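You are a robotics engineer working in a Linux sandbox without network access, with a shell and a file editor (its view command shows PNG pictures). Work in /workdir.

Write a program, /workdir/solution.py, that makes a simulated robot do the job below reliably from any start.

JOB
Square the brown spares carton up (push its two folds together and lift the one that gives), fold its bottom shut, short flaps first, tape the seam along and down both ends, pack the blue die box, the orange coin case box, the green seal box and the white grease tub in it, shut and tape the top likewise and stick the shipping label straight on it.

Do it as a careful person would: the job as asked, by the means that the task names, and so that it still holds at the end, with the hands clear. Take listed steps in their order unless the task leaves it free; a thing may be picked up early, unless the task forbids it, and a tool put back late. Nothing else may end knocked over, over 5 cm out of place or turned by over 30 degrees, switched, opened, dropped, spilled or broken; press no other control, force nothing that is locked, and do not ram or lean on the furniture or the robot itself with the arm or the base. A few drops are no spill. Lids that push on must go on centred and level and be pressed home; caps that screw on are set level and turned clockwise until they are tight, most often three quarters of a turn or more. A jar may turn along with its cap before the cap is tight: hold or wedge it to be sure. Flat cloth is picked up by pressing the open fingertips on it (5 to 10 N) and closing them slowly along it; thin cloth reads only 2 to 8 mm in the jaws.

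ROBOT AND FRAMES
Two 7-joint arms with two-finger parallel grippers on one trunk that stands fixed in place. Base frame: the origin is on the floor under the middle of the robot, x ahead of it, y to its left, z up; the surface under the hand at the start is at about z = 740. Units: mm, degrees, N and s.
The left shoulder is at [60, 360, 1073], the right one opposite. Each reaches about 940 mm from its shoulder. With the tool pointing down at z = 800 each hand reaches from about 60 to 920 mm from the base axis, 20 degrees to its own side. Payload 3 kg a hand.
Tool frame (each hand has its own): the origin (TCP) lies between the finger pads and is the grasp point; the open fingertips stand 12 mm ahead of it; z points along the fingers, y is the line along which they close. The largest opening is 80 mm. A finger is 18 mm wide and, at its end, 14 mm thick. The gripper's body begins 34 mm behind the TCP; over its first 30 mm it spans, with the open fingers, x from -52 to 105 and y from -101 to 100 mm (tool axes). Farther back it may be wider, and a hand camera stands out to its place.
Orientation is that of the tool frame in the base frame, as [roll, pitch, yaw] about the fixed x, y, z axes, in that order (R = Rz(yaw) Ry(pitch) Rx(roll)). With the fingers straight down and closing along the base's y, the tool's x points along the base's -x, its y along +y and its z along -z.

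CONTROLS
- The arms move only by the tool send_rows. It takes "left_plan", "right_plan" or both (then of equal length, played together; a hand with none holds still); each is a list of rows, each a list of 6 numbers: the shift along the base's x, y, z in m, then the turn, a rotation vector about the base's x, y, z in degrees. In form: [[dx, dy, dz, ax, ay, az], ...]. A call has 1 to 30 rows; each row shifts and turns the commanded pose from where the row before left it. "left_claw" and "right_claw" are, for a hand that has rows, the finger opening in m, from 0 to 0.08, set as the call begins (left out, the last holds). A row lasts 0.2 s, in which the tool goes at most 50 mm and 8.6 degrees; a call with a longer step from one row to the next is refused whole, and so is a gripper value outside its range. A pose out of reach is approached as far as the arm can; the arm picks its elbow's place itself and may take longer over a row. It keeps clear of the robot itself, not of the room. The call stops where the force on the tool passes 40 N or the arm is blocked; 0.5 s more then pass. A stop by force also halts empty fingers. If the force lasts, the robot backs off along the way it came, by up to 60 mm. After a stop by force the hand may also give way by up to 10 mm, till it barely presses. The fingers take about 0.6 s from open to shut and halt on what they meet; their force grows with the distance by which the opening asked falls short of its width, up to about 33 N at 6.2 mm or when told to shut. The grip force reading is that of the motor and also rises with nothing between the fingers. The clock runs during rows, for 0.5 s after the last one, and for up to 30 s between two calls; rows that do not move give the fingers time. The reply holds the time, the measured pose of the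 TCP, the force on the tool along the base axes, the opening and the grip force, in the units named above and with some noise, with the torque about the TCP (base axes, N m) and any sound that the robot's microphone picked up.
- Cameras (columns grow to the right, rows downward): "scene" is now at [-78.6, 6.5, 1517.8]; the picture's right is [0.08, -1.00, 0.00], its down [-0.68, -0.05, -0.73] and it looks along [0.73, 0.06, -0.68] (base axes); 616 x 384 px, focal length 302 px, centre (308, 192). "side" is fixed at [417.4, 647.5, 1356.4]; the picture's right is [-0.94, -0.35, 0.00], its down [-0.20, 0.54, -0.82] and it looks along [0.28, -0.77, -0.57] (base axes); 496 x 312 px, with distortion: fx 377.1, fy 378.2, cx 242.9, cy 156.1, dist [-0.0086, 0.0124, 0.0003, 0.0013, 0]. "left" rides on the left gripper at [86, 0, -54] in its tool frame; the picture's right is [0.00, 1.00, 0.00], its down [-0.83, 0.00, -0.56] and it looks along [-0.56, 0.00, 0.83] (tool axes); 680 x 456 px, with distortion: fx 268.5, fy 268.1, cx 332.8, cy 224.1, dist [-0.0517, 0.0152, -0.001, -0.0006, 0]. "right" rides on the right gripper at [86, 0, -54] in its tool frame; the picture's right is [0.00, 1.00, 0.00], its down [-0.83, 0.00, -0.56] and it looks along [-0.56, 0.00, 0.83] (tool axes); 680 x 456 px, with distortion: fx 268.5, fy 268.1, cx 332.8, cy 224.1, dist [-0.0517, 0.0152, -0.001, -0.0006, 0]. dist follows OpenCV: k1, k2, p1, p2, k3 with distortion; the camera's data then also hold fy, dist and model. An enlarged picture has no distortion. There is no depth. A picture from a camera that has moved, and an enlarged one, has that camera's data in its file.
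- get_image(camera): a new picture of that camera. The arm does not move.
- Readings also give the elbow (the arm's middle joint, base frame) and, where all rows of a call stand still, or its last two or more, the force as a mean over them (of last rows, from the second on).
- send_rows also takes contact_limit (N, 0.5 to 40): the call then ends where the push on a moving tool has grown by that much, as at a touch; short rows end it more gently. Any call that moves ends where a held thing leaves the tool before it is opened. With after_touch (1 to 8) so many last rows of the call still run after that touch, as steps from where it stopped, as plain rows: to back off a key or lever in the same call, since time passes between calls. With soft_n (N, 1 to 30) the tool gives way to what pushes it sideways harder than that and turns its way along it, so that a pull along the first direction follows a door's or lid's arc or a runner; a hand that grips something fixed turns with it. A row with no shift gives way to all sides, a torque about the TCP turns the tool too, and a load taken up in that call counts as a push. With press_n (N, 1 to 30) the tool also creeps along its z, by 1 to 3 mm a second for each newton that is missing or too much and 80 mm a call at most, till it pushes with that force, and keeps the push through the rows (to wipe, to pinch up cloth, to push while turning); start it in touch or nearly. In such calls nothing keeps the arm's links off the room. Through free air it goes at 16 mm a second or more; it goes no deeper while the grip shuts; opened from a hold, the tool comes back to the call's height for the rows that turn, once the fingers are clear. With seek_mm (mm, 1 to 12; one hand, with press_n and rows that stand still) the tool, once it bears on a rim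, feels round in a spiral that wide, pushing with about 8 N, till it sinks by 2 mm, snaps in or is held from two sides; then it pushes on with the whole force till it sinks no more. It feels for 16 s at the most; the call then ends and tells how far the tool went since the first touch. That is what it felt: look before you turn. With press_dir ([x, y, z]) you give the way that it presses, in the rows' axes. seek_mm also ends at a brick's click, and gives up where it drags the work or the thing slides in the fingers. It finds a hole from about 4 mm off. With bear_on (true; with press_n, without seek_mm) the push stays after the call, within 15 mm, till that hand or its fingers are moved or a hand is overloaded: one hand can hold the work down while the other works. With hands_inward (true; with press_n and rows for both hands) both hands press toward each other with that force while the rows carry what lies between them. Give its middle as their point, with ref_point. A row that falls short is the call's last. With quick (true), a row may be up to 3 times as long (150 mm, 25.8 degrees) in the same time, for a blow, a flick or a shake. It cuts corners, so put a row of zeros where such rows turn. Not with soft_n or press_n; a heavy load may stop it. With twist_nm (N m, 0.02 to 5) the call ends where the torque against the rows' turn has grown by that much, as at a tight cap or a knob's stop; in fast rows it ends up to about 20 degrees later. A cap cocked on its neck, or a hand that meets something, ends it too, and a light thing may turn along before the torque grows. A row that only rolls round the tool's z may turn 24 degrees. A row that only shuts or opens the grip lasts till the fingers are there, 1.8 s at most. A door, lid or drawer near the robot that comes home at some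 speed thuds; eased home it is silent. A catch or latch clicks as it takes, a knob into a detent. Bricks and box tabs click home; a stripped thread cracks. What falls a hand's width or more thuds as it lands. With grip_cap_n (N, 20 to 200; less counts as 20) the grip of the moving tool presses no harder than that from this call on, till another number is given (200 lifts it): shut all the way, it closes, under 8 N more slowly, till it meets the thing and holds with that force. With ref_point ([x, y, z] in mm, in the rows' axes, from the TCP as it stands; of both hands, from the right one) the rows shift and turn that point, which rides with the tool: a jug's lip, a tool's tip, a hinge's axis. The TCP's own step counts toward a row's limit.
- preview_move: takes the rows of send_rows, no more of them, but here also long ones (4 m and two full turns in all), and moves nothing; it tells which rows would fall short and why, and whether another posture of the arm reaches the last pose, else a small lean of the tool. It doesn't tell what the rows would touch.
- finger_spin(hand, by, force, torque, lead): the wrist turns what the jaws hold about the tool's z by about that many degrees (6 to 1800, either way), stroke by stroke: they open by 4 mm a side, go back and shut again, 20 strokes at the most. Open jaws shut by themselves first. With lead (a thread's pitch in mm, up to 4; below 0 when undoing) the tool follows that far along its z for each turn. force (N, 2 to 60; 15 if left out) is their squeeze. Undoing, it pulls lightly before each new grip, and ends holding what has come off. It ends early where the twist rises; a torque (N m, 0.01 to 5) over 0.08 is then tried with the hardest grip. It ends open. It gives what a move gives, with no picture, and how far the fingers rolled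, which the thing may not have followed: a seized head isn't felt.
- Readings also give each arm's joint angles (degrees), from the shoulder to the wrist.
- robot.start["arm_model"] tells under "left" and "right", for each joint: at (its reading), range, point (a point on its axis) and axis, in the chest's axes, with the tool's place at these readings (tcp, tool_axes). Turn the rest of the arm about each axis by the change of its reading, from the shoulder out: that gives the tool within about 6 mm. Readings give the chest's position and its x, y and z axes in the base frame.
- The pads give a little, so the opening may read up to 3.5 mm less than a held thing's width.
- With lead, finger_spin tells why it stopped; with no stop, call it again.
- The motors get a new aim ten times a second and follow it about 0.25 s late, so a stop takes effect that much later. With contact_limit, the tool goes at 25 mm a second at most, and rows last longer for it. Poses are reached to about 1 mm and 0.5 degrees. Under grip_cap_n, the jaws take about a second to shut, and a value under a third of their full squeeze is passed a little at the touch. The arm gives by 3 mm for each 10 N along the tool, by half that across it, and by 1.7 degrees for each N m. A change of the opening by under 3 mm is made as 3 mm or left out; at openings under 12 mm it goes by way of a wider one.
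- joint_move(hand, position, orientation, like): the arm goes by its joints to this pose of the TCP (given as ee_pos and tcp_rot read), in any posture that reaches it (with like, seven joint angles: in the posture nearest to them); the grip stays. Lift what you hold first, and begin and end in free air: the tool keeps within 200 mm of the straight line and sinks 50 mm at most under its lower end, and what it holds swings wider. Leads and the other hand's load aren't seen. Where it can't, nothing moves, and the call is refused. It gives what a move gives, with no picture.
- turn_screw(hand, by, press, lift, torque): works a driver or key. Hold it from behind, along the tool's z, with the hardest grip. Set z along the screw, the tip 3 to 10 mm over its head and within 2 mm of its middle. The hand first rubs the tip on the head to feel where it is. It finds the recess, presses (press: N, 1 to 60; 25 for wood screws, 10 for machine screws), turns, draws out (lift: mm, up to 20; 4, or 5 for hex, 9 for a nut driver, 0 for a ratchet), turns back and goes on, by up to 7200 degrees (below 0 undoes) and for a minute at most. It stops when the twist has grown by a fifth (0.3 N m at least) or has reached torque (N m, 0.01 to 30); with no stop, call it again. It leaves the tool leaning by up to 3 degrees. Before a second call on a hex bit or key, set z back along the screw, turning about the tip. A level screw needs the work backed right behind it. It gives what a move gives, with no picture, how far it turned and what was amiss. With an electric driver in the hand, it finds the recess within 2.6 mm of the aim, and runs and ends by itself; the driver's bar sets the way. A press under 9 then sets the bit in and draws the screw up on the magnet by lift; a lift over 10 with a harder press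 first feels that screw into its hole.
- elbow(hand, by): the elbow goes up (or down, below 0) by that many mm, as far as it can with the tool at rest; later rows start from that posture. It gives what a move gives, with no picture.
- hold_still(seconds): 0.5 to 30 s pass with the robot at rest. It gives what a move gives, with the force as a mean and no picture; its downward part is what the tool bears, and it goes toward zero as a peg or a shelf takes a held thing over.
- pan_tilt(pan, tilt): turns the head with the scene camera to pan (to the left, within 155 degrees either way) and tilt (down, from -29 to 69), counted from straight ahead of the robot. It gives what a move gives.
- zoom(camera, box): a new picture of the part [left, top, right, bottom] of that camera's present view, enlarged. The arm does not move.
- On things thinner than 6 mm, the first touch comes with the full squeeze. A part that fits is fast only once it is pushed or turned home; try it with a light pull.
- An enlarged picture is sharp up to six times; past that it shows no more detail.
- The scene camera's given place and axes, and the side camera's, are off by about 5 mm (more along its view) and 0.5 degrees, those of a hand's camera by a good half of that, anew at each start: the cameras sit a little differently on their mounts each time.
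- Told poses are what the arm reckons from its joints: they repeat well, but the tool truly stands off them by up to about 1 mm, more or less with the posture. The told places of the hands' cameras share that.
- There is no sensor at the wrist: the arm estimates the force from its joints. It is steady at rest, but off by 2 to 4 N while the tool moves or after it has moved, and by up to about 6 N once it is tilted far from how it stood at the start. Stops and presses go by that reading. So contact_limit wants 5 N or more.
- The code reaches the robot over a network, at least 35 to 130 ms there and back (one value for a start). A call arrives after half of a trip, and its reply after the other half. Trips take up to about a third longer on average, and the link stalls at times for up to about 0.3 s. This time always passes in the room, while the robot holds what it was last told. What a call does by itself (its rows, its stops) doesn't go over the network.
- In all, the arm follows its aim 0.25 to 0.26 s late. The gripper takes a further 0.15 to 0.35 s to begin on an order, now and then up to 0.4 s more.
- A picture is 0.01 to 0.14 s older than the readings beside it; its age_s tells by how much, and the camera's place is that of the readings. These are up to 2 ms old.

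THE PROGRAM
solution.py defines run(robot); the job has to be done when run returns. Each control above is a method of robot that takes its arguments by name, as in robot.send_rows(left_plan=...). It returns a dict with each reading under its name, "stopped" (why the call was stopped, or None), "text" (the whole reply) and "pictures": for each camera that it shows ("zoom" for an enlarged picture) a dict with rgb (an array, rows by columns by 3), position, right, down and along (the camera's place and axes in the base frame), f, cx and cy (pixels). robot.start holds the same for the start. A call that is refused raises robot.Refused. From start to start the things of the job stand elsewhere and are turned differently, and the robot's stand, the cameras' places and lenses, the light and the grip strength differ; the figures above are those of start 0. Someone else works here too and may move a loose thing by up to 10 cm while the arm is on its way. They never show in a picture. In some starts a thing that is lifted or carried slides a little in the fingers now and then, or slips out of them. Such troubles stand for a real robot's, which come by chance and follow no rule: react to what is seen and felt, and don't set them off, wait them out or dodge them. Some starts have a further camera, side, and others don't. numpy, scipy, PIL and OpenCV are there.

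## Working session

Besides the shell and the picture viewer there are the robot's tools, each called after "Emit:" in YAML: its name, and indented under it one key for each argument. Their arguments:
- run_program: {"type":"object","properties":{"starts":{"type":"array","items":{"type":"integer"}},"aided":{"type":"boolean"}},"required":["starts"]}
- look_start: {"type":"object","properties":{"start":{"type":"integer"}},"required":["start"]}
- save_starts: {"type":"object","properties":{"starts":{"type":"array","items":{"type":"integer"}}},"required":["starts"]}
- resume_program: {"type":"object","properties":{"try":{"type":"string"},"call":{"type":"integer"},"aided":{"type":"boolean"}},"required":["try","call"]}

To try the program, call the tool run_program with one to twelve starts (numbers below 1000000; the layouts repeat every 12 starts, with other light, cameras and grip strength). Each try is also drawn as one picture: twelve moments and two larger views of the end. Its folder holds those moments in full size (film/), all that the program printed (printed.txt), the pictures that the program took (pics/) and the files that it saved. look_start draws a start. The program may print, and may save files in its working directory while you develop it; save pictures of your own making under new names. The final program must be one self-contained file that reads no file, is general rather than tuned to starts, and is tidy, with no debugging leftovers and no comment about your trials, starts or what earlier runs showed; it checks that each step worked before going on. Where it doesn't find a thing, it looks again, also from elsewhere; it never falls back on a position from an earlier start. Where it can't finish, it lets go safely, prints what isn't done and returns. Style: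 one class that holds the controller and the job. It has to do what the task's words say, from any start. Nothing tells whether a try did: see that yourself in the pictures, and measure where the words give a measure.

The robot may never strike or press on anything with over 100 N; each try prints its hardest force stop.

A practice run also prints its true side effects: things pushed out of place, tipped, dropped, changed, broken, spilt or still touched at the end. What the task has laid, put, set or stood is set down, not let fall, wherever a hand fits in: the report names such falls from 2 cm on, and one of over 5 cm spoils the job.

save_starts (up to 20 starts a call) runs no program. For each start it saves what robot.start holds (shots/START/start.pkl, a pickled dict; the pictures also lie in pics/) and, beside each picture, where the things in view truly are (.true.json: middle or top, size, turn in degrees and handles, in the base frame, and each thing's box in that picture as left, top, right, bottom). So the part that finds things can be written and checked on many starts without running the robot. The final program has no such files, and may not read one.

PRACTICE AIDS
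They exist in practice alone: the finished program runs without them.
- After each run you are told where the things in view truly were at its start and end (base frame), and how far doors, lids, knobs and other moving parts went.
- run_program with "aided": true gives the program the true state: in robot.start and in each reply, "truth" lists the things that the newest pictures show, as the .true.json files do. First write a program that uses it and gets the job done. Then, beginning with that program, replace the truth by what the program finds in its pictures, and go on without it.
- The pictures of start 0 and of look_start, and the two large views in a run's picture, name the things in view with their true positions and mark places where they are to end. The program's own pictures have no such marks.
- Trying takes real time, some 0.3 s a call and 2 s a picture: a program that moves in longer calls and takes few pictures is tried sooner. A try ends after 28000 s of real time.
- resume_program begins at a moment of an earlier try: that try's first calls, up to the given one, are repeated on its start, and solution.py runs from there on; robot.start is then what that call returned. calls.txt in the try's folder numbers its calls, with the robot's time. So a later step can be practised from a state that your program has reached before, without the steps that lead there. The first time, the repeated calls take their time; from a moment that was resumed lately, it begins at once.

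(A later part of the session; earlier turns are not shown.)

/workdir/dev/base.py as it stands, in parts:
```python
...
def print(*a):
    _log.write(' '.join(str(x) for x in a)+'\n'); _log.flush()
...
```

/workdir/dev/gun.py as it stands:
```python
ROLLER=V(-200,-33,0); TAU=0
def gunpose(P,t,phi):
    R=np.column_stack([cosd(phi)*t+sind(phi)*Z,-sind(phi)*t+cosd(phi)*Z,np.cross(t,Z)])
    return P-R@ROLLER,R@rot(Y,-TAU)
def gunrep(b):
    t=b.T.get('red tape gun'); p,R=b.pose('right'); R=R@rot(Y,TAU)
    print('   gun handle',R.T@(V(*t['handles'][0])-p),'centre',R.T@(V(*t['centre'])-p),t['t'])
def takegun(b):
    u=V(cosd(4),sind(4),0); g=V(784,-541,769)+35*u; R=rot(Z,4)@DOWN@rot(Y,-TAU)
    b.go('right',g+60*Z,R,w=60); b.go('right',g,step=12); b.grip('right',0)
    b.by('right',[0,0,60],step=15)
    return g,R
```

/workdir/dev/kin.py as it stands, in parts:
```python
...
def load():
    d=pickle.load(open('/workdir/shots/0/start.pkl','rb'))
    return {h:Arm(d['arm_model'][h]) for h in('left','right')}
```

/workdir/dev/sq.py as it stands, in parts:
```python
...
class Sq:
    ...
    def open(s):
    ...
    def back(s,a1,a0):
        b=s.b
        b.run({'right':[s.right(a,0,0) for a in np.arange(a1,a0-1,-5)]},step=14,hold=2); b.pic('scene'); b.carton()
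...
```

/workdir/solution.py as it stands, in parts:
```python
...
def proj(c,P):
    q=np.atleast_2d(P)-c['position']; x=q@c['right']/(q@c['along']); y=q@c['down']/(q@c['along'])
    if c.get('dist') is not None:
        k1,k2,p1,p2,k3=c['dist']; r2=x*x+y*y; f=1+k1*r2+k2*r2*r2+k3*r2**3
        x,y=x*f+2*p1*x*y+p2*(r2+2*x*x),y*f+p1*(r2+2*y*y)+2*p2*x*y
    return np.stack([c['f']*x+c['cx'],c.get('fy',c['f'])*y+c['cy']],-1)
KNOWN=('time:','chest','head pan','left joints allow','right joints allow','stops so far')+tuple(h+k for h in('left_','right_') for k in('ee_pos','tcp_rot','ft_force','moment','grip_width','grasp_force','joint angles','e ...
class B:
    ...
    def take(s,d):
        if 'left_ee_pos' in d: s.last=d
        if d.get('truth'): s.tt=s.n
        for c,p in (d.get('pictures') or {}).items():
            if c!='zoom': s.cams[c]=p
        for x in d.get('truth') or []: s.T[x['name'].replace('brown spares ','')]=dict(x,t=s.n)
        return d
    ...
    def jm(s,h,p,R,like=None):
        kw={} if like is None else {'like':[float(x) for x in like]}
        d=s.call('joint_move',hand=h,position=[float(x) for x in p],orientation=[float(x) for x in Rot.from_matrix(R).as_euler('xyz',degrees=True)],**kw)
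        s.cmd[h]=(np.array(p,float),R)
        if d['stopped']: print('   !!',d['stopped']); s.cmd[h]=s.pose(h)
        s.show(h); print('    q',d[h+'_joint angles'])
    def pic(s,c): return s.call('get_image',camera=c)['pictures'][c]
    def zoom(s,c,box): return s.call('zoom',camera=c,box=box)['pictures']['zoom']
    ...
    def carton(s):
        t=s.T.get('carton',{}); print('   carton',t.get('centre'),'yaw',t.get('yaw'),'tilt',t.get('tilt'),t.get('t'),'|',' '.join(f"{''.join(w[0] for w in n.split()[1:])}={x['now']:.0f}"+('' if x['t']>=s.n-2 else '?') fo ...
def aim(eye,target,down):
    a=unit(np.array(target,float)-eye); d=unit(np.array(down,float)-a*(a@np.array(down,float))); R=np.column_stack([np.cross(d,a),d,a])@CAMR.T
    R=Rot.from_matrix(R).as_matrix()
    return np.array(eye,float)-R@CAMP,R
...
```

```bash
cd /workdir; python3 - <<'E'
import json,glob,numpy as np
for s in range(12):
    T={}
    for f in glob.glob(f'shots/{s}/pics/*.true.json'):
        for t in json.load(open(f))['things']: T[t['name']]=t
    o=[]
    for n in ['brown spares carton','blue die box','orange coin case box','green seal box','white grease tub','shipping label','red tape gun']:
        t=T.get(n)
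        o.append('   -    ' if t is None else '%4d,%4d,%4d'%(t['centre'][0],t['centre'][1],t['yaw']))
    print('%2d'%s,' | '.join(o), len(glob.glob(f'shots/{s}/pics/*.png')))
E
rm -f /tmp/m.png; python3 - <<'E'
from PIL import Image
W=Image.new('RGB',(4*400,3*190))
for s in range(12):
    im=Image.open(f'/workdir/shots/{s}/pics/000_scene.png').convert('RGB').crop((130,90,530,280)); W.paste(im,(s%4*400,s//4*190))
W.save('/tmp/m.png')
E
```

```text
 0  731,-161,-105 |  618, 131, -73 |  624,  32, -41 |  724, 100, -23 |  645, 223, 169 |  839, 260, -95 |    -     4
 1  779,-288,-108 |  766, -56,-111 |  800, 133,   7 |  689,  45,  58 |  849,-109,   0 |  891,  54, -94 |    -     4
 2  744,-262, -77 |  649, 120, 111 |  741, 237, 103 |  744, -63, -52 |  729,  45, -98 |  870,  94, -67 |    -     4
 3  774,-256,-112 |  672,  71,  82 |  763, 204, -12 |  591, 237,  98 |  649, -78,  80 |  856, -19, -70 |    -     4
 4  740,-195, -90 |  602, -34, -86 |  739, 206, -27 |  602, 131,  76 |  848, -49, -10 |  845,  90, -90 |    -     4
 5    -     |  637, -22,  30 |  785, 179,-136 |  742,  63,  88 |  761, -83,-122 |  873, -28,-108 |    -     4
 6  740,-195, -90 |  631,  43,  98 |  756,  55, -59 |  618, 190,  16 |  783, -30, 105 |  845,  90, -90 |    -     4
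 7  697,-229,-100 |  628, -48, -16 |  638,  75,-170 |  721, 201,  88 |  757,  55,  48 |  855,  32, -87 |    -     4
 8  696,-210, -94 |  684, -40,-161 |  696, 220, 128 |  714,  88, 151 |  877, -55, -67 |  838, 151, -87 |    -     4
 9  759,-205,-120 |  634,  34, -90 |  723, 165, 104 |  621, 201,  89 |  714,   0, -78 |  844,  46, -56 |    -     4
10  695,-227, -97 |  727,  30, -90 |  689, 180, -11 |  884, 160,  -2 |  891, -87, 101 |  855,  35, -98 |  756,-594,  17 4
11  719,-156, -82 |  618, 262,-143 |  718, 218, -74 |  616,  46, -59 |  720,  54, 172 |  867,  69, -63 |    -     4
```

View /tmp/m.png

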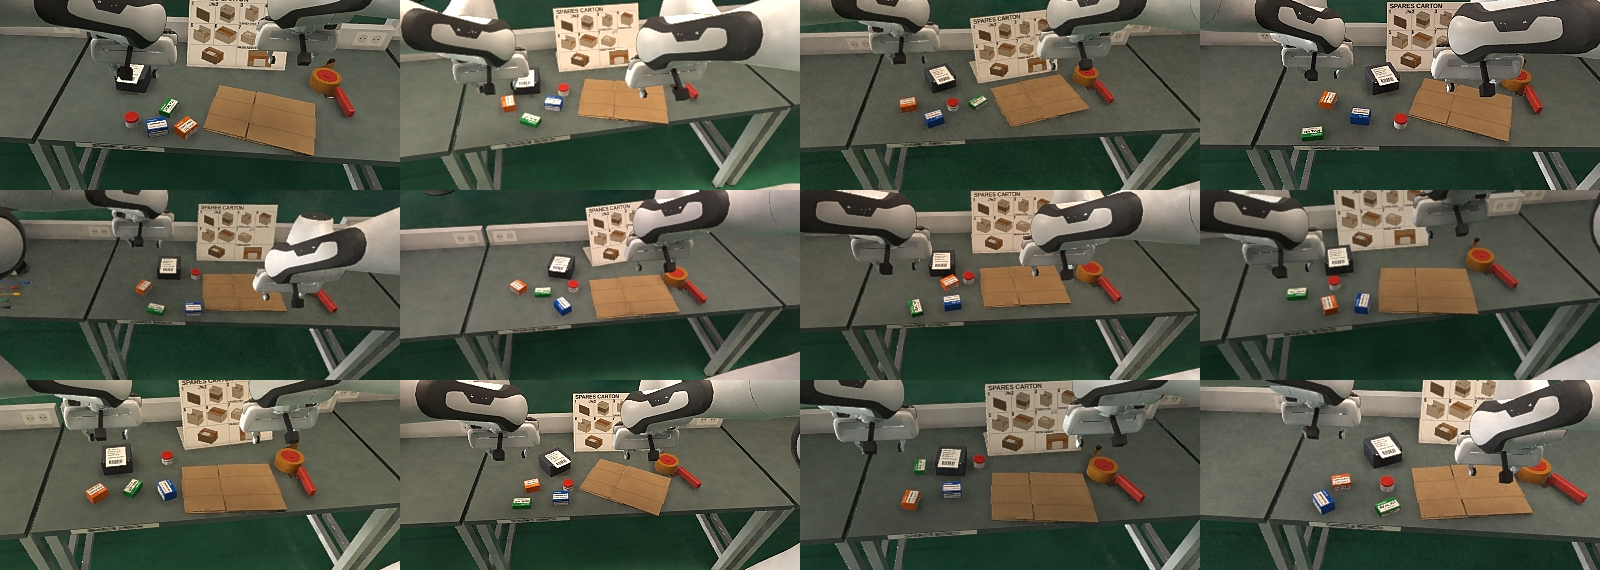

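```bash
cd /workdir; for r in 022 023 025 033; do echo "== $r"; sed -n '/^def run(robot)/,$p' runs/${r}_start0/solution.py; done; grep -A1 carton runs/022_start0/log.txt | grep -v '^--' | cut -c1-190 | head -44; cat dev/k0.py | head -30
```

```text
== 022
def run(robot):
    b=B(robot); b.pic('scene'); q=Sq(b); q.open()
    q.bend(100,120); q.bend(120,135); q.bend(135,150); b.look('scene',q.c+Z*50,300); q.bend(150,160); q.bend(160,170); q.back(170,130); q.back(130,110); q.back(110,90); q.back(90,70)
    b.by('right',q.u*30+Z*40); b.pic('scene'); b.carton(); b.call('hold_still',seconds=20); b.look('scene',q.c+Z*50,300); b.carton()
== 023
def run(robot):
    b=B(robot); b.pic('scene'); t=b.T['carton']; c=V(*t['centre'][:2],740); yaw=t['yaw']; u=V(cosd(yaw),sind(yaw),0)
    b.run({'left':[(V(640,130,1000),DOWN)],'right':[(V(640,-380,1000),DOWN)]})
    quarter(b,c,u,78.4,125.5,0,110,(670,-110)); b.look('scene',V(670,-110,900),250)
    for n,x in b.T.items():
        if 'carton' in n: print(n,x['centre'] if 'centre' in x else x)
== 025
def run(robot):
    b=B(robot); b.pic('scene'); c,u=where(b)
    shorts(b,c,u,913.5,(142,70,-10,142,-5,70,142,-25,70,-10,152,162,70,-20))
== 033
def run(robot):
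    b=B(robot); b.pic('scene'); c,u=where(b); b.carton()
    b.go('left',[600,250,1050],DOWN)
    pinchyaw(b,'right',c,u,-1,992,V(670,-70,740),78,1)
    b.go('right',[620,-300,1050],DOWN)
    c,u=where(b); longs(b,c,u,917,[30,60,90,-2,60,90,-6])
   carton [684.0, -131.0, 742.0] yaw -91.0 tilt 0 6 | bbf=0 fbf=0 lbf=0 btf=0 ftf=0 ltf=0 bw=178 lw=2
#7 l [684.8 -11.4 754.1] e[2.8 7.2 1. ] a0.6 F[-0.9 17.   5.2] w0.0 r [ 683.2 -352.7  788.5] e[ 1.2 -8.1  1.4] a0.8 F[ -0.3 -13.7   0.6] w80.0
   carton [684.0, -131.0, 742.0] yaw -91.0 tilt 0 8 | bbf=0 fbf=0 lbf=0 rbf=-0 btf=0 ftf=0 ltf=0 bw=171 lw=9
#9 l [684.8 -11.2 754. ] e[2.8 6.4 0.9] a0.5 F[-0.7 15.6  4.7] w0.0 r [ 683.1 -349.   806.6] e[ 1.1 -7.   1.8] a0.8 F[  0.4 -13.4   1.2] w80.0
   carton [684.0, -131.0, 742.0] yaw -91.0 tilt 0 10 | bbf=0 fbf=0 lbf=0 rbf=-0 btf=0 ftf=0 ltf=0 bw=164 lw=16
#11 l [683.4 -10.2 753.5] e[ 1.4  4.6 -0.3] a0.5 F[ 0.  11.4  0.6] w0.0 r [ 683.8 -340.   831.5] e[ 1.8 -4.9  2.3] a0.6 F[ 0.  -8.9  2.1] w80.0
   carton [683.0, -131.0, 742.0] yaw -90.0 tilt 0 12 | bbf=0 fbf=0 lbf=0 rbf=-0 btf=0 ftf=0 ltf=0 bw=154 lw=26
#13 l [682.7  -8.9 754.2] e[ 0.7  2.7 -0.5] a0.3 F[0.3 6.6 0.7] w0.0 r [ 683.  -310.4  874. ] e[ 1.  -3.1  2.1] a0.6 F[ 0.9 -5.5  3.1] w80.0
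   carton [683.0, -132.0, 744.0] yaw -90.0 tilt 1 14 | bbf=0 fbf=0 lbf=0 rbf=-0 btf=0 ftf=0 ltf=0 bw=133 lw=47
#15 l [682.9  -9.1 755.1] e[ 0.9  1.4 -0. ] a0.1 F[-1.3  4.4  1.3] w0.0 r [ 683.1 -279.3  895.8] e[ 1.1 -2.6  2.2] a0.6 F[ 0.6 -3.5  4.6] w80.0
   carton [683.0, -134.0, 745.0] yaw -90.0 tilt 2 16 | bbf=0 fbf=0 lbf=0 rbf=-0 btf=0 ftf=0 ltf=0 bw=117 lw=63 rw=63
#17 l [682.9  -9.1 755.1] e[ 0.9  1.1 -0. ] a0.1 F[-1.2  4.5  1.2] w0.0 r [ 683.1 -254.9  907. ] e[ 1.1 -1.5  3.7] a0.6 F[ 0.6 -3.3  5.3] w80.0
   carton [683.0, -134.0, 745.0] yaw -90.0 tilt 2 18 | bbf=0 fbf=0 lbf=0 rbf=-0 btf=0 ftf=0 ltf=0 bw=106 lw=74 rw=74
#19 l [682.8  -5.7 755.2] e[0.8 0.1 0.1] a0.5 F[-0.7  6.9  1.8] w0.0 r [ 683.4 -230.7  912.7] e[ 1.4 -2.3  4. ] a0.8 F[ 1.3 -4.3  8.2] w80.0
   carton [683.0, -133.0, 745.0] yaw -90.0 tilt 2 20 | bbf=0 fbf=0 lbf=0 rbf=-0 btf=0 ftf=0 ltf=0 bw=97 lw=83 rw=83
#21 l [682.9   7.1 756.1] e[ 0.9 -0.3  1. ] a0.5 F[-0.4  3.3  2.2] w0.0 r [ 683.7 -203.6  915. ] e[ 1.7 -1.2  5.4] a0.9 F[ 0.  -2.9 10.4] w80.0
   carton [683.0, -133.0, 745.0] yaw -90.0 tilt 2 22 | bbf=0 fbf=0 lbf=0 rbf=-0 btf=0 ftf=0 ltf=0 bw=87 lw=93 rw=93
#23 l [682.3  19.8 755.6] e[ 0.3 -0.8  0.5] a0.4 F[-0.8  2.8  0.6] w0.0 r [ 683.4 -176.9  912.9] e[ 1.4 -0.4  4.9] a0.7 F[ 0.4 -0.5  9. ] w80.0
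   carton [682.0, -134.0, 746.0] yaw -90.0 tilt 2 24 | bbf=0 fbf=0 lbf=0 rbf=-0 btf=0 ftf=0 ltf=0 bw=76 lw=104 rw=104
#25 l [681.3  49.1 760.7] e[-0.7 -1.5  0.6] a0.2 F[-0.3  1.8  2.2] w0.0
   carton [682.0, -134.0, 742.0] yaw -90.0 tilt 0 27 | bbf=0 fbf=0 lbf=0 rbf=-0 btf=0 ftf=0 ltf=0 bw=78 lw=102 rw=104?
#28 r [ 682.6 -128.9  895.1] e[0.6 0.2 0.9] a0.3 F[-1.4 -0.3  3.5] w79.8
   carton [682.0, -134.0, 742.0] yaw -90.0 tilt 0 29 | bbf=0 fbf=0 lbf=0 rbf=-0 btf=0 ftf=0 ltf=0 rtf=-0 bw=58 lw=122 rw=122
#30 r [683.1 -98.6 873.7] e[ 1.1 -0.6  1.9] a0.4 F[-0.3 -0.8  5.6] w80.0
   carton [682.0, -131.0, 742.0] yaw -90.0 tilt 0 31 | bbf=0 fbf=0 lbf=0? rbf=-0 btf=0 ftf=0 ltf=0 rtf=-0 bw=45 lw=135 rw=135
   !! ['stopped in row 5 (right hand): the force on the tool passed its limit at 51 N (the readings are from after the stop); the commanded pose is now the measured one']
   carton [684.0, -119.0, 742.0] yaw -90.0 tilt 0 33 | bbf=0 fbf=0 lbf=0? rbf=-0 btf=0 ftf=0 ltf=0? rtf=-0 bw=45 lw=135 rw=135
   !! ['stopped in row 4 (right hand): the force on the tool passed its limit at 54 N (the readings are from after the stop); the commanded pose is now the measured one']
   carton [684.0, -116.0, 742.0] yaw -90.0 tilt 0 36 | bbf=0 fbf=0 lbf=0? rbf=-0 btf=0 ftf=0 ltf=0? rtf=-0 bw=45 lw=135 rw=135
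   !! ['stopped in row 4 (right hand): the force on the tool passed its limit at 51 N (the readings are from after the stop); the commanded pose is now the measured one']
   carton [685.0, -113.0, 742.0] yaw -90.0 tilt 0 38 | bbf=0 fbf=0 lbf=0? rbf=-0 btf=0 ftf=0 ltf=0? rtf=-0 bw=45 lw=135 rw=135
   !! ['stopped in row 3 (right hand): the force on the tool passed its limit at 59 N (the readings are from after the stop); the commanded pose is now the measured one']
   carton [686.0, -112.0, 742.0] yaw -90.0 tilt 0 40 | bbf=0 fbf=0 lbf=0? rbf=-0 btf=0 ftf=0 ltf=0? rtf=-0 bw=45 lw=135 rw=135
#41 r [ 681.7 -153.6  908.8] e[-0.3 -0.8 -0.4] a1.0 F[1.2 1.9 1.7] w80.0
   carton [678.0, -127.0, 742.0] yaw -91.0 tilt 0 42 | bbf=0 fbf=0 lbf=0? rbf=-0 btf=0 ftf=0 ltf=0? rtf=-0 bw=71 lw=109 rw=109
#43 r [ 682.1 -204.6  916.3] e[ 0.1 -0.5 -0.4] a1.1 F[-0.7  1.7  1.5] w80.0
   carton [678.0, -127.0, 742.0] yaw -91.0 tilt 0 44 | bbf=0 fbf=0 lbf=0? rbf=-0 btf=0 ftf=0 ltf=0? rtf=-0 bw=90 lw=90 rw=90
#45 r [ 682.  -256.5  907. ] e[ 0.  -1.1 -0.7] a1.1 F[-0.1  3.7  0.5] w80.0
   carton [678.0, -127.0, 742.0] yaw -91.0 tilt 0 46 | bbf=0 fbf=0 lbf=0 rbf=-0 btf=0 ftf=0 ltf=0? rtf=-0 bw=90 lw=90 rw=90
#47 r [ 681.6 -286.1  947. ] e[-0.4 -0.7 -0.7] a1.1 F[1.7 2.6 1.2] w80.0
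   carton [678.0, -127.0, 742.0] yaw -91.0 tilt 0 48 | bbf=0 fbf=0 lbf=0 rbf=-0 btf=0 ftf=0 ltf=0? rtf=-0 bw=90 lw=90 rw=90
   carton [678.0, -127.0, 742.0] yaw -91.0 tilt 0 50 | bbf=0 fbf=0 lbf=0 rbf=-0 btf=0 ftf=0 ltf=0? rtf=-0 bw=90 lw=90 rw=90
import sys
exec(open('base.py').read().split('KNOWN')[0].replace("_log=open('log.txt','w')","_log=sys.stdout"))
from kin import *
A=load(); exec(open('gun.py').read())
rng=np.random.default_rng(0)
def sols(h,p,R,n=40):
    a=A[h]; out=[]
    for i in range(n):
        q=rng.uniform(a.lim[:,0],a.lim[:,1]); q[3]=abs(q[3]); q,e=a.ik(p,R,q)
        if e<1:
            el=a.fk(q)[2][3]
            if all(np.abs(q-o).max()>35 for o,_ in out): out.append((q,el))
    return out
def follow(h,q,poses,n=12):
    a=A[h]; p0,R0=a.fk(q)[:2]; res=[]
    for p,R in poses:
        r=rv(R@R0.T); w=0
        for s in np.linspace(0,1,n+1)[1:]:
            q,e=a.ik(p0+(p-p0)*s,Rot.from_rotvec(r*s,degrees=True).as_matrix()@R0,q); w=max(w,e)
        res.append((q.round(),round(w))); p0,R0=p,R
    return res
```

```bash
mkdir -p /workdir/v2 && cd /workdir/v2 && cat > a_head.py <<'E'
"""Squares a flat carton, shuts and tapes its bottom, packs it, shuts and tapes its top and labels it.

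Lengths are in mm and angles in degrees, in the robot's base frame. A pose is (point, rotation matrix).
"""
import cv2
import numpy as np
from scipy.optimize import least_squares
from scipy.spatial.transform import Rotation

X, Y, Z = np.eye(3)
HANDS = {'left': 1, 'right': -1}
DOWN = np.diag([-1.0, 1.0, -1.0])
TABLE = 740.0

LENGTH, WIDTH, HEIGHT, FLAP, BOARD = 220.0, 150.0, 101.0, 75.0, 3.4
RIM_INVERTED, RIM_UPRIGHT = TABLE + 177.0, TABLE + 104.4
WORK_INSET, WORK_Y, WORK_YAW = 108.0, -110.0, -14.0

ROLLER, ROLLER_RADIUS = np.array([-200.0, -33.0, 0.0]), 12.0


def vec(*values):
    return np.array(values, float)


def unit(v):
    return v / np.linalg.norm(v)


def sin(angle):
    return np.sin(np.radians(angle))


def cos(angle):
    return np.cos(np.radians(angle))


def heading(angle):
    return vec(cos(angle), sin(angle), 0)


def bearing(v):
    return np.degrees(np.arctan2(v[1], v[0]))


def wrap(angle, period=360):
    return (angle + period / 2) % period - period / 2


def at_height(point, z):
    return vec(point[0], point[1], z)


def turn(axis, angle):
    return Rotation.from_rotvec(unit(axis) * angle, degrees=True).as_matrix()


def turn_vector(matrix):
    return Rotation.from_matrix(matrix).as_rotvec(degrees=True)


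def frame(z, x):
    """The tool's rotation with its fingers along z and its camera towards x."""
    z = unit(z)
    x = unit(x - z * (x @ z))
    return np.column_stack([x, np.cross(z, x), z])


def span(first, last, step):
    return np.linspace(first, last, int(np.ceil(abs(last - first) / step)) + 1)


E
cat > b_ctrl.py <<'E'
class CartonJob:
    """The controller of both arms, the eyes and the steps of the job."""

    def __init__(self, robot):
        self.robot = robot
        self.state = robot.start
        self.aim = {hand: self.pose(hand) for hand in HANDS}
        self.heard = ''
        self.edge = None
        self.mid, self.yaw = None, None
        self.roller = ROLLER.copy()

    # ------------------------------------------------------------------ control

    def call(self, name, **arguments):
        reply = getattr(self.robot, name)(**arguments)
        if 'left_ee_pos' in reply:
            self.state = reply
        self.heard += ' '.join(line for line in reply['text'].split('\n') if line.startswith('heard'))
        return reply

    def pose(self, hand):
        rotation = Rotation.from_euler('xyz', self.state[hand + '_tcp_rot'], degrees=True)
        return vec(*self.state[hand + '_ee_pos']), rotation.as_matrix()

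    def force(self, hand):
        return vec(*self.state[hand + '_ft_force'])

    def opening(self, hand):
        return self.state[hand + '_grip_width']

    def move(self, paths, step=45, spin=8, claws=None, rest=0, **options):
        """Takes each hand through its waypoints (point, rotation[, mm a row]); None keeps a value.

        Returns False if the motion ended early.
        """
        rows = {hand: [] for hand in paths}
        poses = {hand: [self.aim[hand]] for hand in paths}
        for index in range(max(map(len, paths.values()))):
            legs, count = {}, 1
            for hand, path in paths.items():
                point, rotation, *pace = path[min(index, len(path) - 1)]
                p, r = poses[hand][-1]
                shift = np.zeros(3) if point is None else point - p
                twist = np.zeros(3) if rotation is None else turn_vector(rotation @ r.T)
                legs[hand] = shift, twist
                need = max(np.linalg.norm(shift) / (pace[0] if pace else step), np.linalg.norm(twist) / spin)
                count = max(count, int(np.ceil(need - 1e-6)))
            for hand, (shift, twist) in legs.items():
                delta = Rotation.from_rotvec(twist / count, degrees=True).as_matrix()
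                for _ in range(count):
                    p, r = poses[hand][-1]
                    poses[hand].append((p + shift / count, delta @ r))
                    rows[hand].append([*map(float, shift / count / 1000), *map(float, twist / count)])
        for hand in paths:
            rows[hand] += [[0.0] * 6] * rest
            poses[hand] += poses[hand][-1:] * rest
        total = len(rows[hand])
        size = int(np.ceil(total / np.ceil(total / 30)))
        jaws = {hand + '_claw': float(width) / 1000 for hand, width in (claws or {}).items()}
        for first in range(0, total, size):
            plans = {hand + '_plan': rows[hand][first:first + size] for hand in paths}
            reply = self.call('send_rows', **plans, **jaws, **options)
            jaws = {}
            if reply['stopped'] or 'out of reach' in reply['text']:
                self.settle(*paths)
                return False
            for hand in paths:
                self.aim[hand] = poses[hand][min(first + size, total)]
        return True

    def settle(self, *hands):
        """Takes the measured poses for the commanded ones."""
        for hand in hands:
            self.aim[hand] = self.pose(hand)

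    def go(self, hand, *path, claw=None, **options):
        return self.move({hand: list(path)}, claws=None if claw is None else {hand: claw}, **options)

    def shift(self, hand, offset, **options):
        return self.go(hand, (self.aim[hand][0] + offset, None), **options)

    def grip(self, hand, width, **options):
        self.go(hand, (None, None), claw=width, rest=3, **options)
        return self.opening(hand)

    def need(self, condition, complaint):
        if not condition:
            raise RuntimeError(complaint)

    def home(self, *hands, claw=None):
        """Raises the hands and draws them aside, fingers down."""
        paths = {}
        for hand in hands:
            point = self.aim[hand][0]
            paths[hand] = [(at_height(point, max(point[2], TABLE + 300)), None),
                           (vec(520, WORK_Y + 380 * HANDS[hand], TABLE + 340), DOWN)]
        self.move(paths, claws=None if claw is None else dict.fromkeys(hands, claw))
        self.settle(*hands)

    @property
    def along(self):
        return heading(self.yaw)

    @property
    def across(self):
        return heading(self.yaw + 90)

E
cat > d_carton.py <<'E'
    # ------------------------------------------------------------------ squaring

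    def drag_flat(self):
        """Slides the flat carton under two fingertips to where both hands can work on it."""
        target = vec(self.edge + WORK_INSET, WORK_Y - 10, TABLE)

        def over(share, turned, height):
            yaw = self.yaw + (-90 - self.yaw) * turned
            point = self.mid + (target - self.mid) * share + 100 * heading(yaw) + height * Z
            return point, turn(Z, yaw + 90) @ DOWN

        self.go('right', over(0, 0, 70), (*over(0, 0, 30), 20), (*over(0, 0, 20), 4), claw=80, rest=1)
        self.go('right', over(0.7, 0.3, 20), over(1, 1, 20), step=12, spin=3, rest=1)
        self.shift('right', 200 * Z)

    def open_flat(self):
        """Pushes the folds together, lifts the right one and leans the tube over so that it stays square."""
        mid, u, v = self.mid, self.along, self.across
        hinge = mid + u * LENGTH / 2 + BOARD * Z
        upright = turn(v, 14) @ turn(Z, self.yaw + 90) @ DOWN

        def lifter(angle, push=0.0, sink=0.0):
            fold = hinge + WIDTH * (u * cos(angle) + Z * sin(angle))
            fold = fold - push * unit(fold - hinge + LENGTH * u) + Z * (np.interp(angle, [90, 130], [2, 5]) - sink)
            return fold - upright @ vec(0, -40, 12), upright

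        def stop(angle, push):
            lean = np.interp(angle, [15, 60], [2.5, 27])
            rotation = turn(v, -lean) @ turn(Z, self.yaw) @ DOWN
            give = max(0.0, 75 * (cos(77) / sin(77) - cos(angle) / sin(angle)))
            point = mid - u * (LENGTH / 2 - push + give) - rotation @ vec(-9, 0, 9)
            return at_height(point, TABLE + 0.8 + 12 * cos(lean) + 8 * sin(lean)), rotation

        clear = {'left': stop(2, -10), 'right': lifter(2, -10)}
        self.move({hand: [(p + 120 * Z, r), (p + 40 * Z, r), (p + 8 * Z, r, 12), (p, r, 2.5)]
                   for hand, (p, r) in clear.items()}, claws={'left': 0, 'right': 80})
        self.move({'left': [stop(2, 8)], 'right': [lifter(2, 8)]}, step=2, rest=1)
        angles = (8, 15, 25, 45, 60, 70, 80, 90, 100)
        pushes = np.interp(angles, [8, 15, 25, 45, 80], [8, 7, 5, 3, 2])
        self.move({'left': [stop(a, push) for a, push in zip(angles, pushes)],
                   'right': [lifter(a, push, np.interp(a, [45, 90], [0, 6])) for a, push in zip(angles, pushes)]},
                  step=6, spin=3)
        point = self.aim['left'][0]
        self.go('left', (point - 30 * u + 5 * Z, None, 10), (point - 190 * u + 170 * Z - 60 * v, None))
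        self.go('right', *[(*lifter(a, 0, np.interp(a, [100, 130], [6, 4])), 12 if a < 127 else 3)
                           for a in (110, 118, 126, 133)], rest=18)
        self.go('right', *[(*lifter(a), 14) for a in range(125, 70, -10)], (lifter(75)[0] + 30 * u + 60 * Z, None))

    # ------------------------------------------------------------------ turning the carton

    def carry_between_hands(self, poses, outward, apart=25):
        """Shuts both hands on the carton at the first poses, follows the others, sets it down and lets go."""
        def near(hand, gap, height=0):
            point, rotation = poses[hand][0]
            return point + gap * outward[hand][0] + height * Z, rotation

        self.move({hand: [near(hand, apart + 25, 170), near(hand, apart + 5, 20), (*near(hand, apart), 15)]
                   for hand in HANDS}, claws=dict.fromkeys(HANDS, 44))
        self.move({hand: [near(hand, 0)] for hand in HANDS}, step=4, rest=1)
        self.move({hand: poses[hand][1:] for hand in HANDS}, step=15, spin=6, rest=1)
        paths = {}
        for hand in HANDS:
            point, out = self.aim[hand][0], outward[hand][1]
            paths[hand] = [(point + 12 * out, None, 4), (point + 55 * out + 30 * Z, None, 25),
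                           (point + 80 * out + 220 * Z, None)]
        self.move(paths)

    def stand_up(self):
        """Turns the lying tube by a quarter so that the flaps that faced the robot are on top."""
        u, v = self.along, self.across
        half_height, half_depth = WIDTH / 2 + BOARD, HEIGHT / 2 + FLAP
        centre = self.mid + half_height * Z
        target = vec(self.edge + WORK_INSET + 10, WORK_Y, TABLE)
        poses, outward = {}, {}
        for hand, side in HANDS.items():
            out = -side * u
            rotation = frame(-out * cos(15) + v * sin(15), -v)
            point = self.mid + 110 * Z + out * (LENGTH / 2 + BOARD - 5) - rotation @ vec(8, 0, 12)
            poses[hand], outward[hand] = [(point, rotation)], (out, out)
            for angle in (0, 10, 20, 30, 45, 60, 70, 80, 90):
                swing = turn(-u, angle)
                middle = at_height(centre + (target - centre) * angle / 90,
                                   TABLE + half_height * cos(angle) + half_depth * sin(angle) + 12)
                poses[hand].append((middle + swing @ (point - centre), swing @ rotation))
            poses[hand].append((poses[hand][-1][0] - 13 * Z, None, 3))
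        self.carry_between_hands(poses, outward)
        self.mid = target

    def swing_round(self):
        """Pinches the near long flap and turns the carton on the table till its seam points at the robot."""
        target = vec(self.edge + WORK_INSET, WORK_Y, TABLE)
        rotation = frame(-Z, self.along)
        pinch = at_height(self.mid - self.across * (WIDTH + BOARD) / 2, RIM_INVERTED + FLAP - 14)
        self.go('right', (pinch + 70 * Z, rotation), (pinch, None, 15), claw=50)
        self.grip('right', 0, grip_cap_n=200)
        path = []
        for share in np.linspace(0, 1, 7)[1:]:
            swing = turn(Z, (WORK_YAW - self.yaw) * share)
            path.append((self.mid + (target - self.mid) * share + swing @ (pinch - self.mid), swing @ rotation))
        self.go('right', *path, step=14, spin=6, rest=1)
        self.grip('right', 40)
        self.shift('right', 70 * Z)
        self.mid, self.yaw = target, WORK_YAW

    def turn_over(self):
        """Lifts the carton by its long walls and turns it end over end onto its taped bottom."""
        top, grip_height = RIM_INVERTED + BOARD, TABLE + 112
        centre = at_height(self.mid, (TABLE + top) / 2)
        target = vec(self.edge + WORK_INSET, WORK_Y, centre[2])
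        poses, outward = {}, {}
        for hand, side in HANDS.items():
            out = side * self.across
            touch = at_height(self.mid, grip_height) + out * (WIDTH / 2 + BOARD - 5)

            def held(angle, lift):
                dip = np.interp(angle, [0, 90, 180], [8, 0, -18])
                rotation = frame(-out * cos(dip) - Z * sin(dip), -Z)
                point = touch - rotation[:, 2] * 12 + out * 8 * abs(sin(dip))
                swing = turn(Z, (WORK_YAW - self.yaw) * angle / 180) @ turn(self.across, angle)
                rise = (LENGTH / 2 + BOARD) * sin(angle) + (centre[2] - TABLE) * (abs(cos(angle)) - 1) + lift
                return centre + (target - centre) * angle / 180 + rise * Z + swing @ (point - centre), swing @ rotation

            poses[hand] = [held(0, 0), *[held(angle, 14) for angle in range(0, 181, 15)], (*held(180, -1), 3)]
            outward[hand] = out, side * heading(WORK_YAW + 90)
        self.carry_between_hands(poses, outward)
        self.mid, self.yaw = at_height(target, TABLE), WORK_YAW

    # ------------------------------------------------------------------ flaps

    def on_flap(self, hinge, inward, angle, radius, rotation, corners, gap):
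        """The pose in which the nearest of the fingertip's corners (tool axes) touches a flap.

        The flap stands on hinge and leans inward by angle. The tip lies radius from the hinge and gap from the
        flap's inner face: outside the flap if gap is positive.
        """
        up = inward * sin(angle) + Z * cos(angle)
        normal = np.sign(gap) * (Z * sin(angle) - inward * cos(angle))
        corners = np.array(corners, float) @ rotation.T
        tip = corners.mean(axis=0)
        return hinge + up * radius + normal * (abs(gap) + tip @ normal - (corners @ normal).min()) - tip, rotation

    def fold_short_flaps(self, rim):
        """Bends both short flaps far in with one finger each, so that they spring back to level."""
        def press(hand, angle, back=0.0):
            side = HANDS[hand]
            inward = side * self.along
            tilt, lean = (25, 0) if hand == 'left' else (np.interp(angle, [30, 110], [-8, 0]), 18)
            rotation = turn(self.along, lean) @ frame(inward * sin(tilt) - Z * cos(tilt), side * self.across)
            hinge = at_height(self.mid - inward * LENGTH / 2, rim - BOARD) + self.across * lean
            finger = np.sign(rotation[:, 1] @ inward)
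            corners = [(x, finger * y, 13) for x in (-8, 8) for y in (40, 54)]
            radius = np.interp(angle, [0, 90, 135], [52, 45, 34])
            return self.on_flap(hinge, inward, angle, radius, rotation, corners, BOARD + back)

        ready = {hand: press(hand, 0, 16) for hand in HANDS}
        self.move({hand: [(p + 70 * Z, r), (p, r, 20)] for hand, (p, r) in ready.items()},
                  claws=dict.fromkeys(HANDS, 80))
        self.move({hand: [press(hand, angle) for angle in span(0, 154, 11)] for hand in HANDS}, step=6, rest=15)
        self.move({hand: [*[(*press(hand, angle), 10) for angle in span(140, 70, 18)],
                          (press(hand, 70)[0] + 110 * Z, None)] for hand in HANDS})

    def on_long_flap(self, hand, rim, angle, tilt, gap, radius=48):
        inward = -HANDS[hand] * self.across
        rotation = frame(inward * sin(tilt) - Z * cos(tilt), -inward * cos(tilt) - Z * sin(tilt))
        hinge = at_height(self.mid - inward * WIDTH / 2, rim)
        return self.on_flap(hinge, inward, angle, radius, rotation, [(-9, 0, 12), (9, 0, 12)], gap)

    def spread_long_flaps(self):
        """Bends both long flaps outward till they stay out of the way of a hand in the carton."""
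        def press(hand, angle, back=0.0):
            return self.on_long_flap(hand, RIM_UPRIGHT, angle, 20, -0.1 - back, 54)

        ready = {hand: press(hand, 0, 16) for hand in HANDS}
        self.move({hand: [(p + 70 * Z, r), (p, r, 15)] for hand, (p, r) in ready.items()},
                  claws=dict.fromkeys(HANDS, 60))
        self.move({hand: [press(hand, angle) for angle in span(0, -130, 11)] for hand in HANDS}, step=7, rest=15)
        self.move({hand: [*[(*press(hand, angle), 12) for angle in span(-115, -60, 18)],
                          (press(hand, -60)[0] + 110 * Z, None)] for hand in HANDS})

    def fold_long_flaps(self, rim, start=0):
        """Brings both long flaps from the angle start down onto the short ones and lets them spring back."""
        def press(hand, angle, back=0.0):
            return self.on_long_flap(hand, rim, angle, np.interp(angle, [-80, -10], [70, 25]), BOARD + back)

        paths = {}
        for hand, side in HANDS.items():
            point, rotation = press(hand, start, 22)
            aside = point + side * self.across * (50 if start < -20 else 0)
            paths[hand] = [(aside + 90 * Z, rotation), (aside, None, 25), (point, None, 12)]
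        self.move(paths, claws=dict.fromkeys(HANDS, 60))
        self.move({hand: [press(hand, angle) for angle in span(start, 90, 10)] for hand in HANDS}, step=6, rest=20)
        self.move({hand: [*[(*press(hand, angle), 10) for angle in (75, 60, 45)],
                          (press(hand, 45)[0] + 110 * Z + 90 * side * self.across, None)]
                   for hand, side in HANDS.items()})

E
cat > truth.py <<'E'

_log=open('log.txt','w')
def say(*a):
    _log.write(' '.join(str(x) for x in a)+'\n'); _log.flush()
np.set_printoptions(precision=1,suppress=True,linewidth=200)
KNOWN=('time:','chest','head pan','left joints allow','right joints allow','stops so far','heard')+tuple(h+k for h in('left_','right_') for k in('ee_pos','tcp_rot','ft_force','moment','grip_width','grasp_force','joint angles','elbow:','mean force'))
import sys
class Dev(CartonJob):
    loud=True
    def __init__(s,robot):
        s.T={}; s.n=0; s.cams={}; super().__init__(robot); s.take(robot.start)
    def take(s,d):
        for c,p in (d.get('pictures') or {}).items(): s.cams[c]=p
        for x in d.get('truth') or []: s.T[x['name'].replace('brown spares ','')]=dict(x,t=s.n)
    def call(s,name,**kw):
        s.n+=1; d=super().call(name,**kw); s.take(d)
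        if name not in('get_image','zoom','preview_move'):
            odd=[l for l in d['text'].split('\n') if not l.startswith(KNOWN)]
            if odd or d['stopped']: say('   !!',s.n,str(odd or d['stopped'])[:200])
        return d
    def move(s,paths,**kw):
        k=len(s.heard); ok=super().move(paths,**kw)
        if s.loud or not ok:
            f=sys._getframe(1)
            while f.f_code.co_name in('go','shift','grip'): f=f.f_back
            o=[]
            for h in paths:
                e=s.pose(h)[0]-s.aim[h][0]; o.append(f"{h[0]}{s.pose(h)[0].round().astype(int)}"+(f" e{e}" if np.abs(e).max()>2 else '')+(f" F{s.force(h).round().astype(int)}" if np.abs(s.force(h)).max()>3.5 else '')+f" w{s.opening(h):.0f}")
            say(f"#{s.n} {s.state['time']:.0f}s {f.f_code.co_name[:12]}",*o,s.heard[k:].replace('heard: ',''))
        return ok
    def q(s,*hs):
        for h in hs or HANDS: say('   q',h,np.round(s.state[h+'_joint angles']).astype(int))
    def pic(s,c='scene'): return s.call('get_image',camera=c)['pictures'][c]
    def peek(s,c,P,r):
        if c in HANDS:
            p,R=s.pose(c); A=R@np.column_stack([[0,1,0],[-.828,0,-.561],[-.561,0,.828]]); k=dict(position=p+R@vec(86,0,-54),right=A[:,0],down=A[:,1],along=A[:,2],f=268.5,cx=332.8,cy=224.1); W,H=680,456
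        else:
            k=s.cams.get(c) or s.pic(c); H,W=k['rgb'].shape[:2]
        d=np.array(P,float)-k['position']; z=d@k['along']; u=k['cx']+k['f']*(d@k['right'])/z; v=k['cy']+k['f']*(d@k['down'])/z
        half=min(W/2,k['f']*r/z); hh=half*H/W; u=np.clip(u,half,W-half); v=np.clip(v,hh,H-hh)
        return s.call('zoom',camera=c,box=[int(u-half),int(v-hh),int(u+half),int(v+hh)])
    def tell(s):
        t=s.T.get('carton',{}); say('   carton',t.get('centre'),'yaw',t.get('yaw'),'tilt',t.get('tilt'),t.get('t'),'|',' '.join(f"{''.join(w[0] for w in n.split()[1:])}={x['now']:.0f}"+('' if x['t']>=s.n-1 else '?') for n,x in sorted(s.T.items(),key=lambda kv:kv[0].split()[::-1]) if 'now' in x and abs(x['now'])>1.5 and n!='carton back wall'))
    def true_flat(s):
        s.pic(); s.tell(); t=s.T['carton']; s.mid=at_height(t['centre'],TABLE); s.yaw=t['yaw']
    def true_standing(s,near):
        s.pic(); s.tell(); T={n:x for n,x in s.T.items() if x['t']==s.n}; t=s.T['carton']
        s.yaw=near+wrap(t['yaw']-near,180); f=at_height(t['centre'],TABLE)
        sg=np.sign((vec(*s.T['carton inside']['top'])-f)@s.across); s.mid=f+sg*s.across*76.7
        b=[x['pivot'] for n,x in T.items() if n.startswith('carton back') and 'flap' in n]
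        if b: s.mid=s.mid+s.along*((at_height(b[0],TABLE)-f)@s.along)/2
        say('   mid',s.mid,s.yaw)
E
cat > mk <<'E'
#!/bin/sh
cd /workdir/v2; cat a_*.py b_*.py $(ls c_*.py 2>/dev/null) d_*.py $(ls e_*.py f_*.py g_*.py 2>/dev/null) truth.py "$@" > ../solution.py; python3 -m pyflakes ../solution.py 2>/dev/null; python3 -c "import ast;ast.parse(open('../solution.py').read())"
E
chmod +x mk
cat > x1.py <<'E'
def run(robot):
    j=Dev(robot); j.edge=535; j.home('left','right'); j.pic()
    for name,y in (('white grease tub',520),('blue die box',450),('green seal box',380),('orange coin case box',310)):
        t=j.T[name]; p=at_height(t['centre'],757); R=turn(Z,wrap(t['yaw'],180) if 'tub' not in name else 0)@DOWN; j.loud=False
        j.go('left',(p+110*Z,R),(p,None,20),claw=76); j.grip('left',0,grip_cap_n=20)
        R=turn(Z,0 if 'blue' in name else 76)@DOWN; q=vec(630,y,757.3)
        j.go('left',(p+110*Z,None,25),(q+110*Z,R),(q+15*Z,None,25),(q,None,6)); j.grip('left',76); j.shift('left',90*Z); j.loud=True
    j.home('left'); j.true_flat(); j.drag_flat(); j.home('right'); j.true_flat(); j.open_flat(); j.home('left','right'); j.true_flat()
    j.stand_up(); j.q(); j.home('left','right'); j.true_standing(-90); j.swing_round(); j.home('right'); j.true_standing(-14)
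    j.fold_short_flaps(RIM_INVERTED); j.q(); j.home('left','right'); j.true_standing(-14); j.fold_long_flaps(RIM_INVERTED); j.home('left','right'); j.true_standing(-14)
E
./mk x1.py
```

```text
(no output)
```

Emit:
run_program:
  starts: [0]
  aided: true

```text
start 0: the program ran to its end; ended at 187 s after 64 calls; force stops 0; side effects: none; picture: runs/038_start0/film.png
truly, at the start (base frame, mm): brown spares carton middle [731.0, -161.0, 742.0], turned -105.0 degrees; blue die box middle [618.0, 131.0, 760.0], turned -73.0 degrees; brown spares carton inside top [688.0, -149.0, 818.0], turned -105.0 degrees; orange coin case box middle [624.0, 32.0, 757.0], turned -41.0 degrees; green seal box middle [724.0, 100.0, 752.0], turned -23.0 degrees; white grease tub middle [645.0, 223.0, 759.0], turned 169.0 degrees; shipping label middle [839.0, 260.0, 815.0], turned -95.0 degrees; brown spares carton back bottom flap middle [607.0, -283.0, 751.0], turned to 0.0 degrees (shut 90.0, open 0.0); brown spares carton back wall middle [693.0, -306.0, 751.0], turned to 178.0 degrees (shut 90.0, open 0.0); brown spares carton right bottom flap middle [602.0, -318.0, 744.0], turned to -0.0 degrees (shut 90.0, open 0.0); brown spares carton front bottom flap middle [645.0, -138.0, 742.0], turned to 0.0 degrees (shut 90.0, open 0.0); brown spares carton left bottom flap middle [658.0, -105.0, 748.0], turned to 0.0 degrees (shut 90.0, open 0.0); brown spares carton left wall middle [740.0, -127.0, 748.0], turned to 2.0 degrees (shut 90.0, open 0.0); brown spares carton back top flap middle [779.0, -328.0, 751.0], turned to 0.0 degrees (shut 90.0, open 0.0); brown spares carton front top flap middle [817.0, -183.0, 742.0], turned to 0.0 degrees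 (shut 90.0, open 0.0); brown spares carton left top flap middle [822.0, -148.0, 748.0], turned to 0.0 degrees (shut 90.0, open 0.0)
truly, at the end (base frame, mm): brown spares carton middle [628.0, -186.0, 866.0], turned -15.0 degrees; blue die box middle [630.0, 449.0, 760.0], turned 0.0 degrees; brown spares carton inside top [648.0, -112.0, 911.0], turned -15.0 degrees; orange coin case box middle [625.0, 255.0, 757.0], turned 54.0 degrees; green seal box middle [630.0, 377.0, 752.0], turned 76.0 degrees; white grease tub middle [632.0, 536.0, 759.0], turned -116.0 degrees; shipping label middle [839.0, 260.0, 815.0], turned -95.0 degrees; brown spares carton front bottom flap middle [635.0, -160.0, 943.0], turned to 46.7 degrees (shut 90.0, open 0.0); brown spares carton back bottom flap middle [662.0, -65.0, 944.0], turned to 46.3 degrees (shut 90.0, open 0.0); brown spares carton left bottom flap middle [577.0, -94.0, 915.0], turned to 87.2 degrees (shut 90.0, open 0.0); brown spares carton back wall middle [669.0, -38.0, 866.0], turned to 90.7 degrees (shut 90.0, open 0.0); brown spares carton left wall middle [540.0, -84.0, 866.0], turned to 89.3 degrees (shut 90.0, open 0.0); brown spares carton front top flap middle [628.0, -186.0, 778.0], turned to 0.3 degrees (shut 90.0, open 0.0); brown spares carton right bottom flap middle [720.0, -131.0, 915.0], turned to 87.2 degrees (shut 90.0, open 0.0)
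truly, parts that move: brown spares carton back bottom flap turns from 90 (shut) to 0 (open) degrees: 0 at the start, 0 to 82.9 on the way, 46.3 at the end; brown spares carton back wall turns from 90 (shut) to 0 (open) degrees: 178 at the start, 46.5 to 178 on the way, 90.7 at the end; brown spares carton right bottom flap turns from 90 (shut) to 0 (open) degrees: -0 at the start, -0 to 145.9 on the way, 87.2 at the end; brown spares carton front bottom flap turns from 90 (shut) to 0 (open) degrees: 0 at the start, 0 to 84.1 on the way, 46.7 at the end; brown spares carton left bottom flap turns from 90 (shut) to 0 (open) degrees: 0 at the start, 0 to 140.7 on the way, 87.2 at the end; brown spares carton left wall turns from 90 (shut) to 0 (open) degrees: 2 at the start, 2 to 133.5 on the way, 89.3 at the end; brown spares carton back top flap turns from 90 (shut) to 0 (open) degrees: 0 at the start, -0.1 to 0.9 on the way, 0.8 at the end; brown spares carton front top flap turns from 90 (shut) to 0 (open) degrees: 0 at the start, 0 to 0.6 on the way, 0.3 at the end
```

```bash
cd /workdir; ./dev/pr 100
```

```text
#1 2s home l[ 520  270 1079] w80 r[ 520 -490 1080] F[0 4 1] w80 
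   !! 20 ['stopped in row 19 (left hand): the held thing left the tool; the commanded pose is now the measured one']
#20 58s run l[630 283 867] w44 thud
#23 63s home l[ 520  269 1079] w76 
   carton [731.0, -161.0, 742.0] yaw -105.0 tilt 0 24 | lw=2?
#25 66s drag_flat r[ 706 -257  765] e[0.7 1.  5.2] F[-4  1 11] w80 
#26 69s drag_flat r[ 646 -220  765] e[ 3.  -0.5  5. ] F[ 3 -2  9] w80 
#27 71s drag_flat r[ 643 -220  960] w80 
#28 73s home r[ 520 -490 1079] w80 
   carton [649.0, -121.0, 742.0] yaw -91.0 tilt 0 29 | lw=2?
#30 78s open_flat l[652   8 754] F[0 1 4] w0 r[ 645 -356  772] w80 
#31 81s open_flat l[653  -2 754] e[2.  7.3 0.9] F[-1 13  6] w0 r[ 646 -345  773] e[ 0.5 -8.2  1.3] F[  0 -13   1] w80 
#33 91s open_flat l[652  32 756] e[0.1 2.3 0.9] F[1 5 0] w0 r[ 650 -168  914] e[ 1.5 -1.1  5.6] F[-1 -4 10] w80 
#34 94s open_flat l[595 222 926] w0 
#36 101s open_flat r[650 -92 877] w80 
#37 104s open_flat r[ 647 -263  972] w80 
#38 108s home l[ 520  271 1080] w0 r[ 521 -489 1080] w80 
   carton [650.0, -119.0, 742.0] yaw -91.0 tilt 0 39 | lw=86 rw=86
#40 112s carry_betwee l[656  27 850] w44 r[ 652 -266  850] w44 
#41 114s carry_betwee l[658   9 850] e[0.7 5.8 0.3] F[ 0 14  7] w44 r[ 653 -247  851] e[ 0.4 -5.7  0.6] F[  0 -10   2] w44 
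#42 120s carry_betwee l[688  18 861] e[0.9 6.1 1.2] F[ 0 12  4] w44 r[ 683 -238  862] e[ 0.9 -5.2  2.3] F[ 0 -8  9] w44 
#43 122s carry_betwee l[ 688   92 1081] w44 r[ 681 -312 1080] w44 
   q left [-18  26  32 102  71  66  59]
   q right [  0  24 -16 101  75  97  53]
#44 127s home l[ 521  270 1081] w44 r[ 521 -488 1080] w44 
   carton [576.0, -109.0, 866.0] yaw -90.0 tilt 90 45 | lw=90 rw=90
   mid [ 652.7 -110.   740. ] -90.0
#46 131s swing_round r[ 576 -110  978] w50 
#47 133s swing_round r[ 576 -110  978] w3 
#48 138s swing_round r[ 625 -185  978] w3 
#49 140s swing_round r[ 625 -185  978] w40 
#50 141s swing_round r[ 624 -185 1048] w40 
#51 146s home r[ 520 -491 1080] w40 
   carton [623.0, -184.0, 866.0] yaw -14.0 tilt 90 52 | lw=79 rw=79?
   mid [ 654.8 -112.9  740. ] -14.0
#53 150s fold_short_f l[476 -68 957] w80 r[ 833 -145  985] w80 
#55 160s fold_short_f l[526 -80 882] F[4 0 7] w80 r[ 785 -130  901] F[-4  1  3] w80 
#56 163s fold_short_f l[ 541  -86 1036] w80 r[ 769 -128 1064] w80 
   q left [  2  17  45 114 -40  38 -33]
   q right [  9  30   9  81  11  57 -65]
#57 166s home l[ 519  270 1081] w80 r[ 520 -490 1080] w80 
   carton [626.0, -187.0, 866.0] yaw -15.0 tilt 90 58 | lbf=87 rbf=83 lw=87 rw=87?
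   mid [ 649.1 -113.8  740. ] -15.0
#59 172s fold_long_fl l[678  -4 976] w59 r[ 620 -224  976] w60 
#61 181s fold_long_fl l[659 -81 938] e[1.8 2.1 3. ] F[4 7 7] w59 r[ 641 -147  938] e[ 0.2 -2.5  2.7] F[-2 -5  8] w60 
#62 184s fold_long_fl l[ 686   23 1076] w59 r[ 612 -250 1076] w60 
#63 187s home l[ 520  270 1080] w59 r[ 520 -491 1081] w60 
   carton [628.0, -186.0, 866.0] yaw -15.0 tilt 90 64 | bbf=46 fbf=47 lbf=87 rbf=87 lw=89 rw=89?
   mid [ 648.5 -112.1  740. ] -15.0
```

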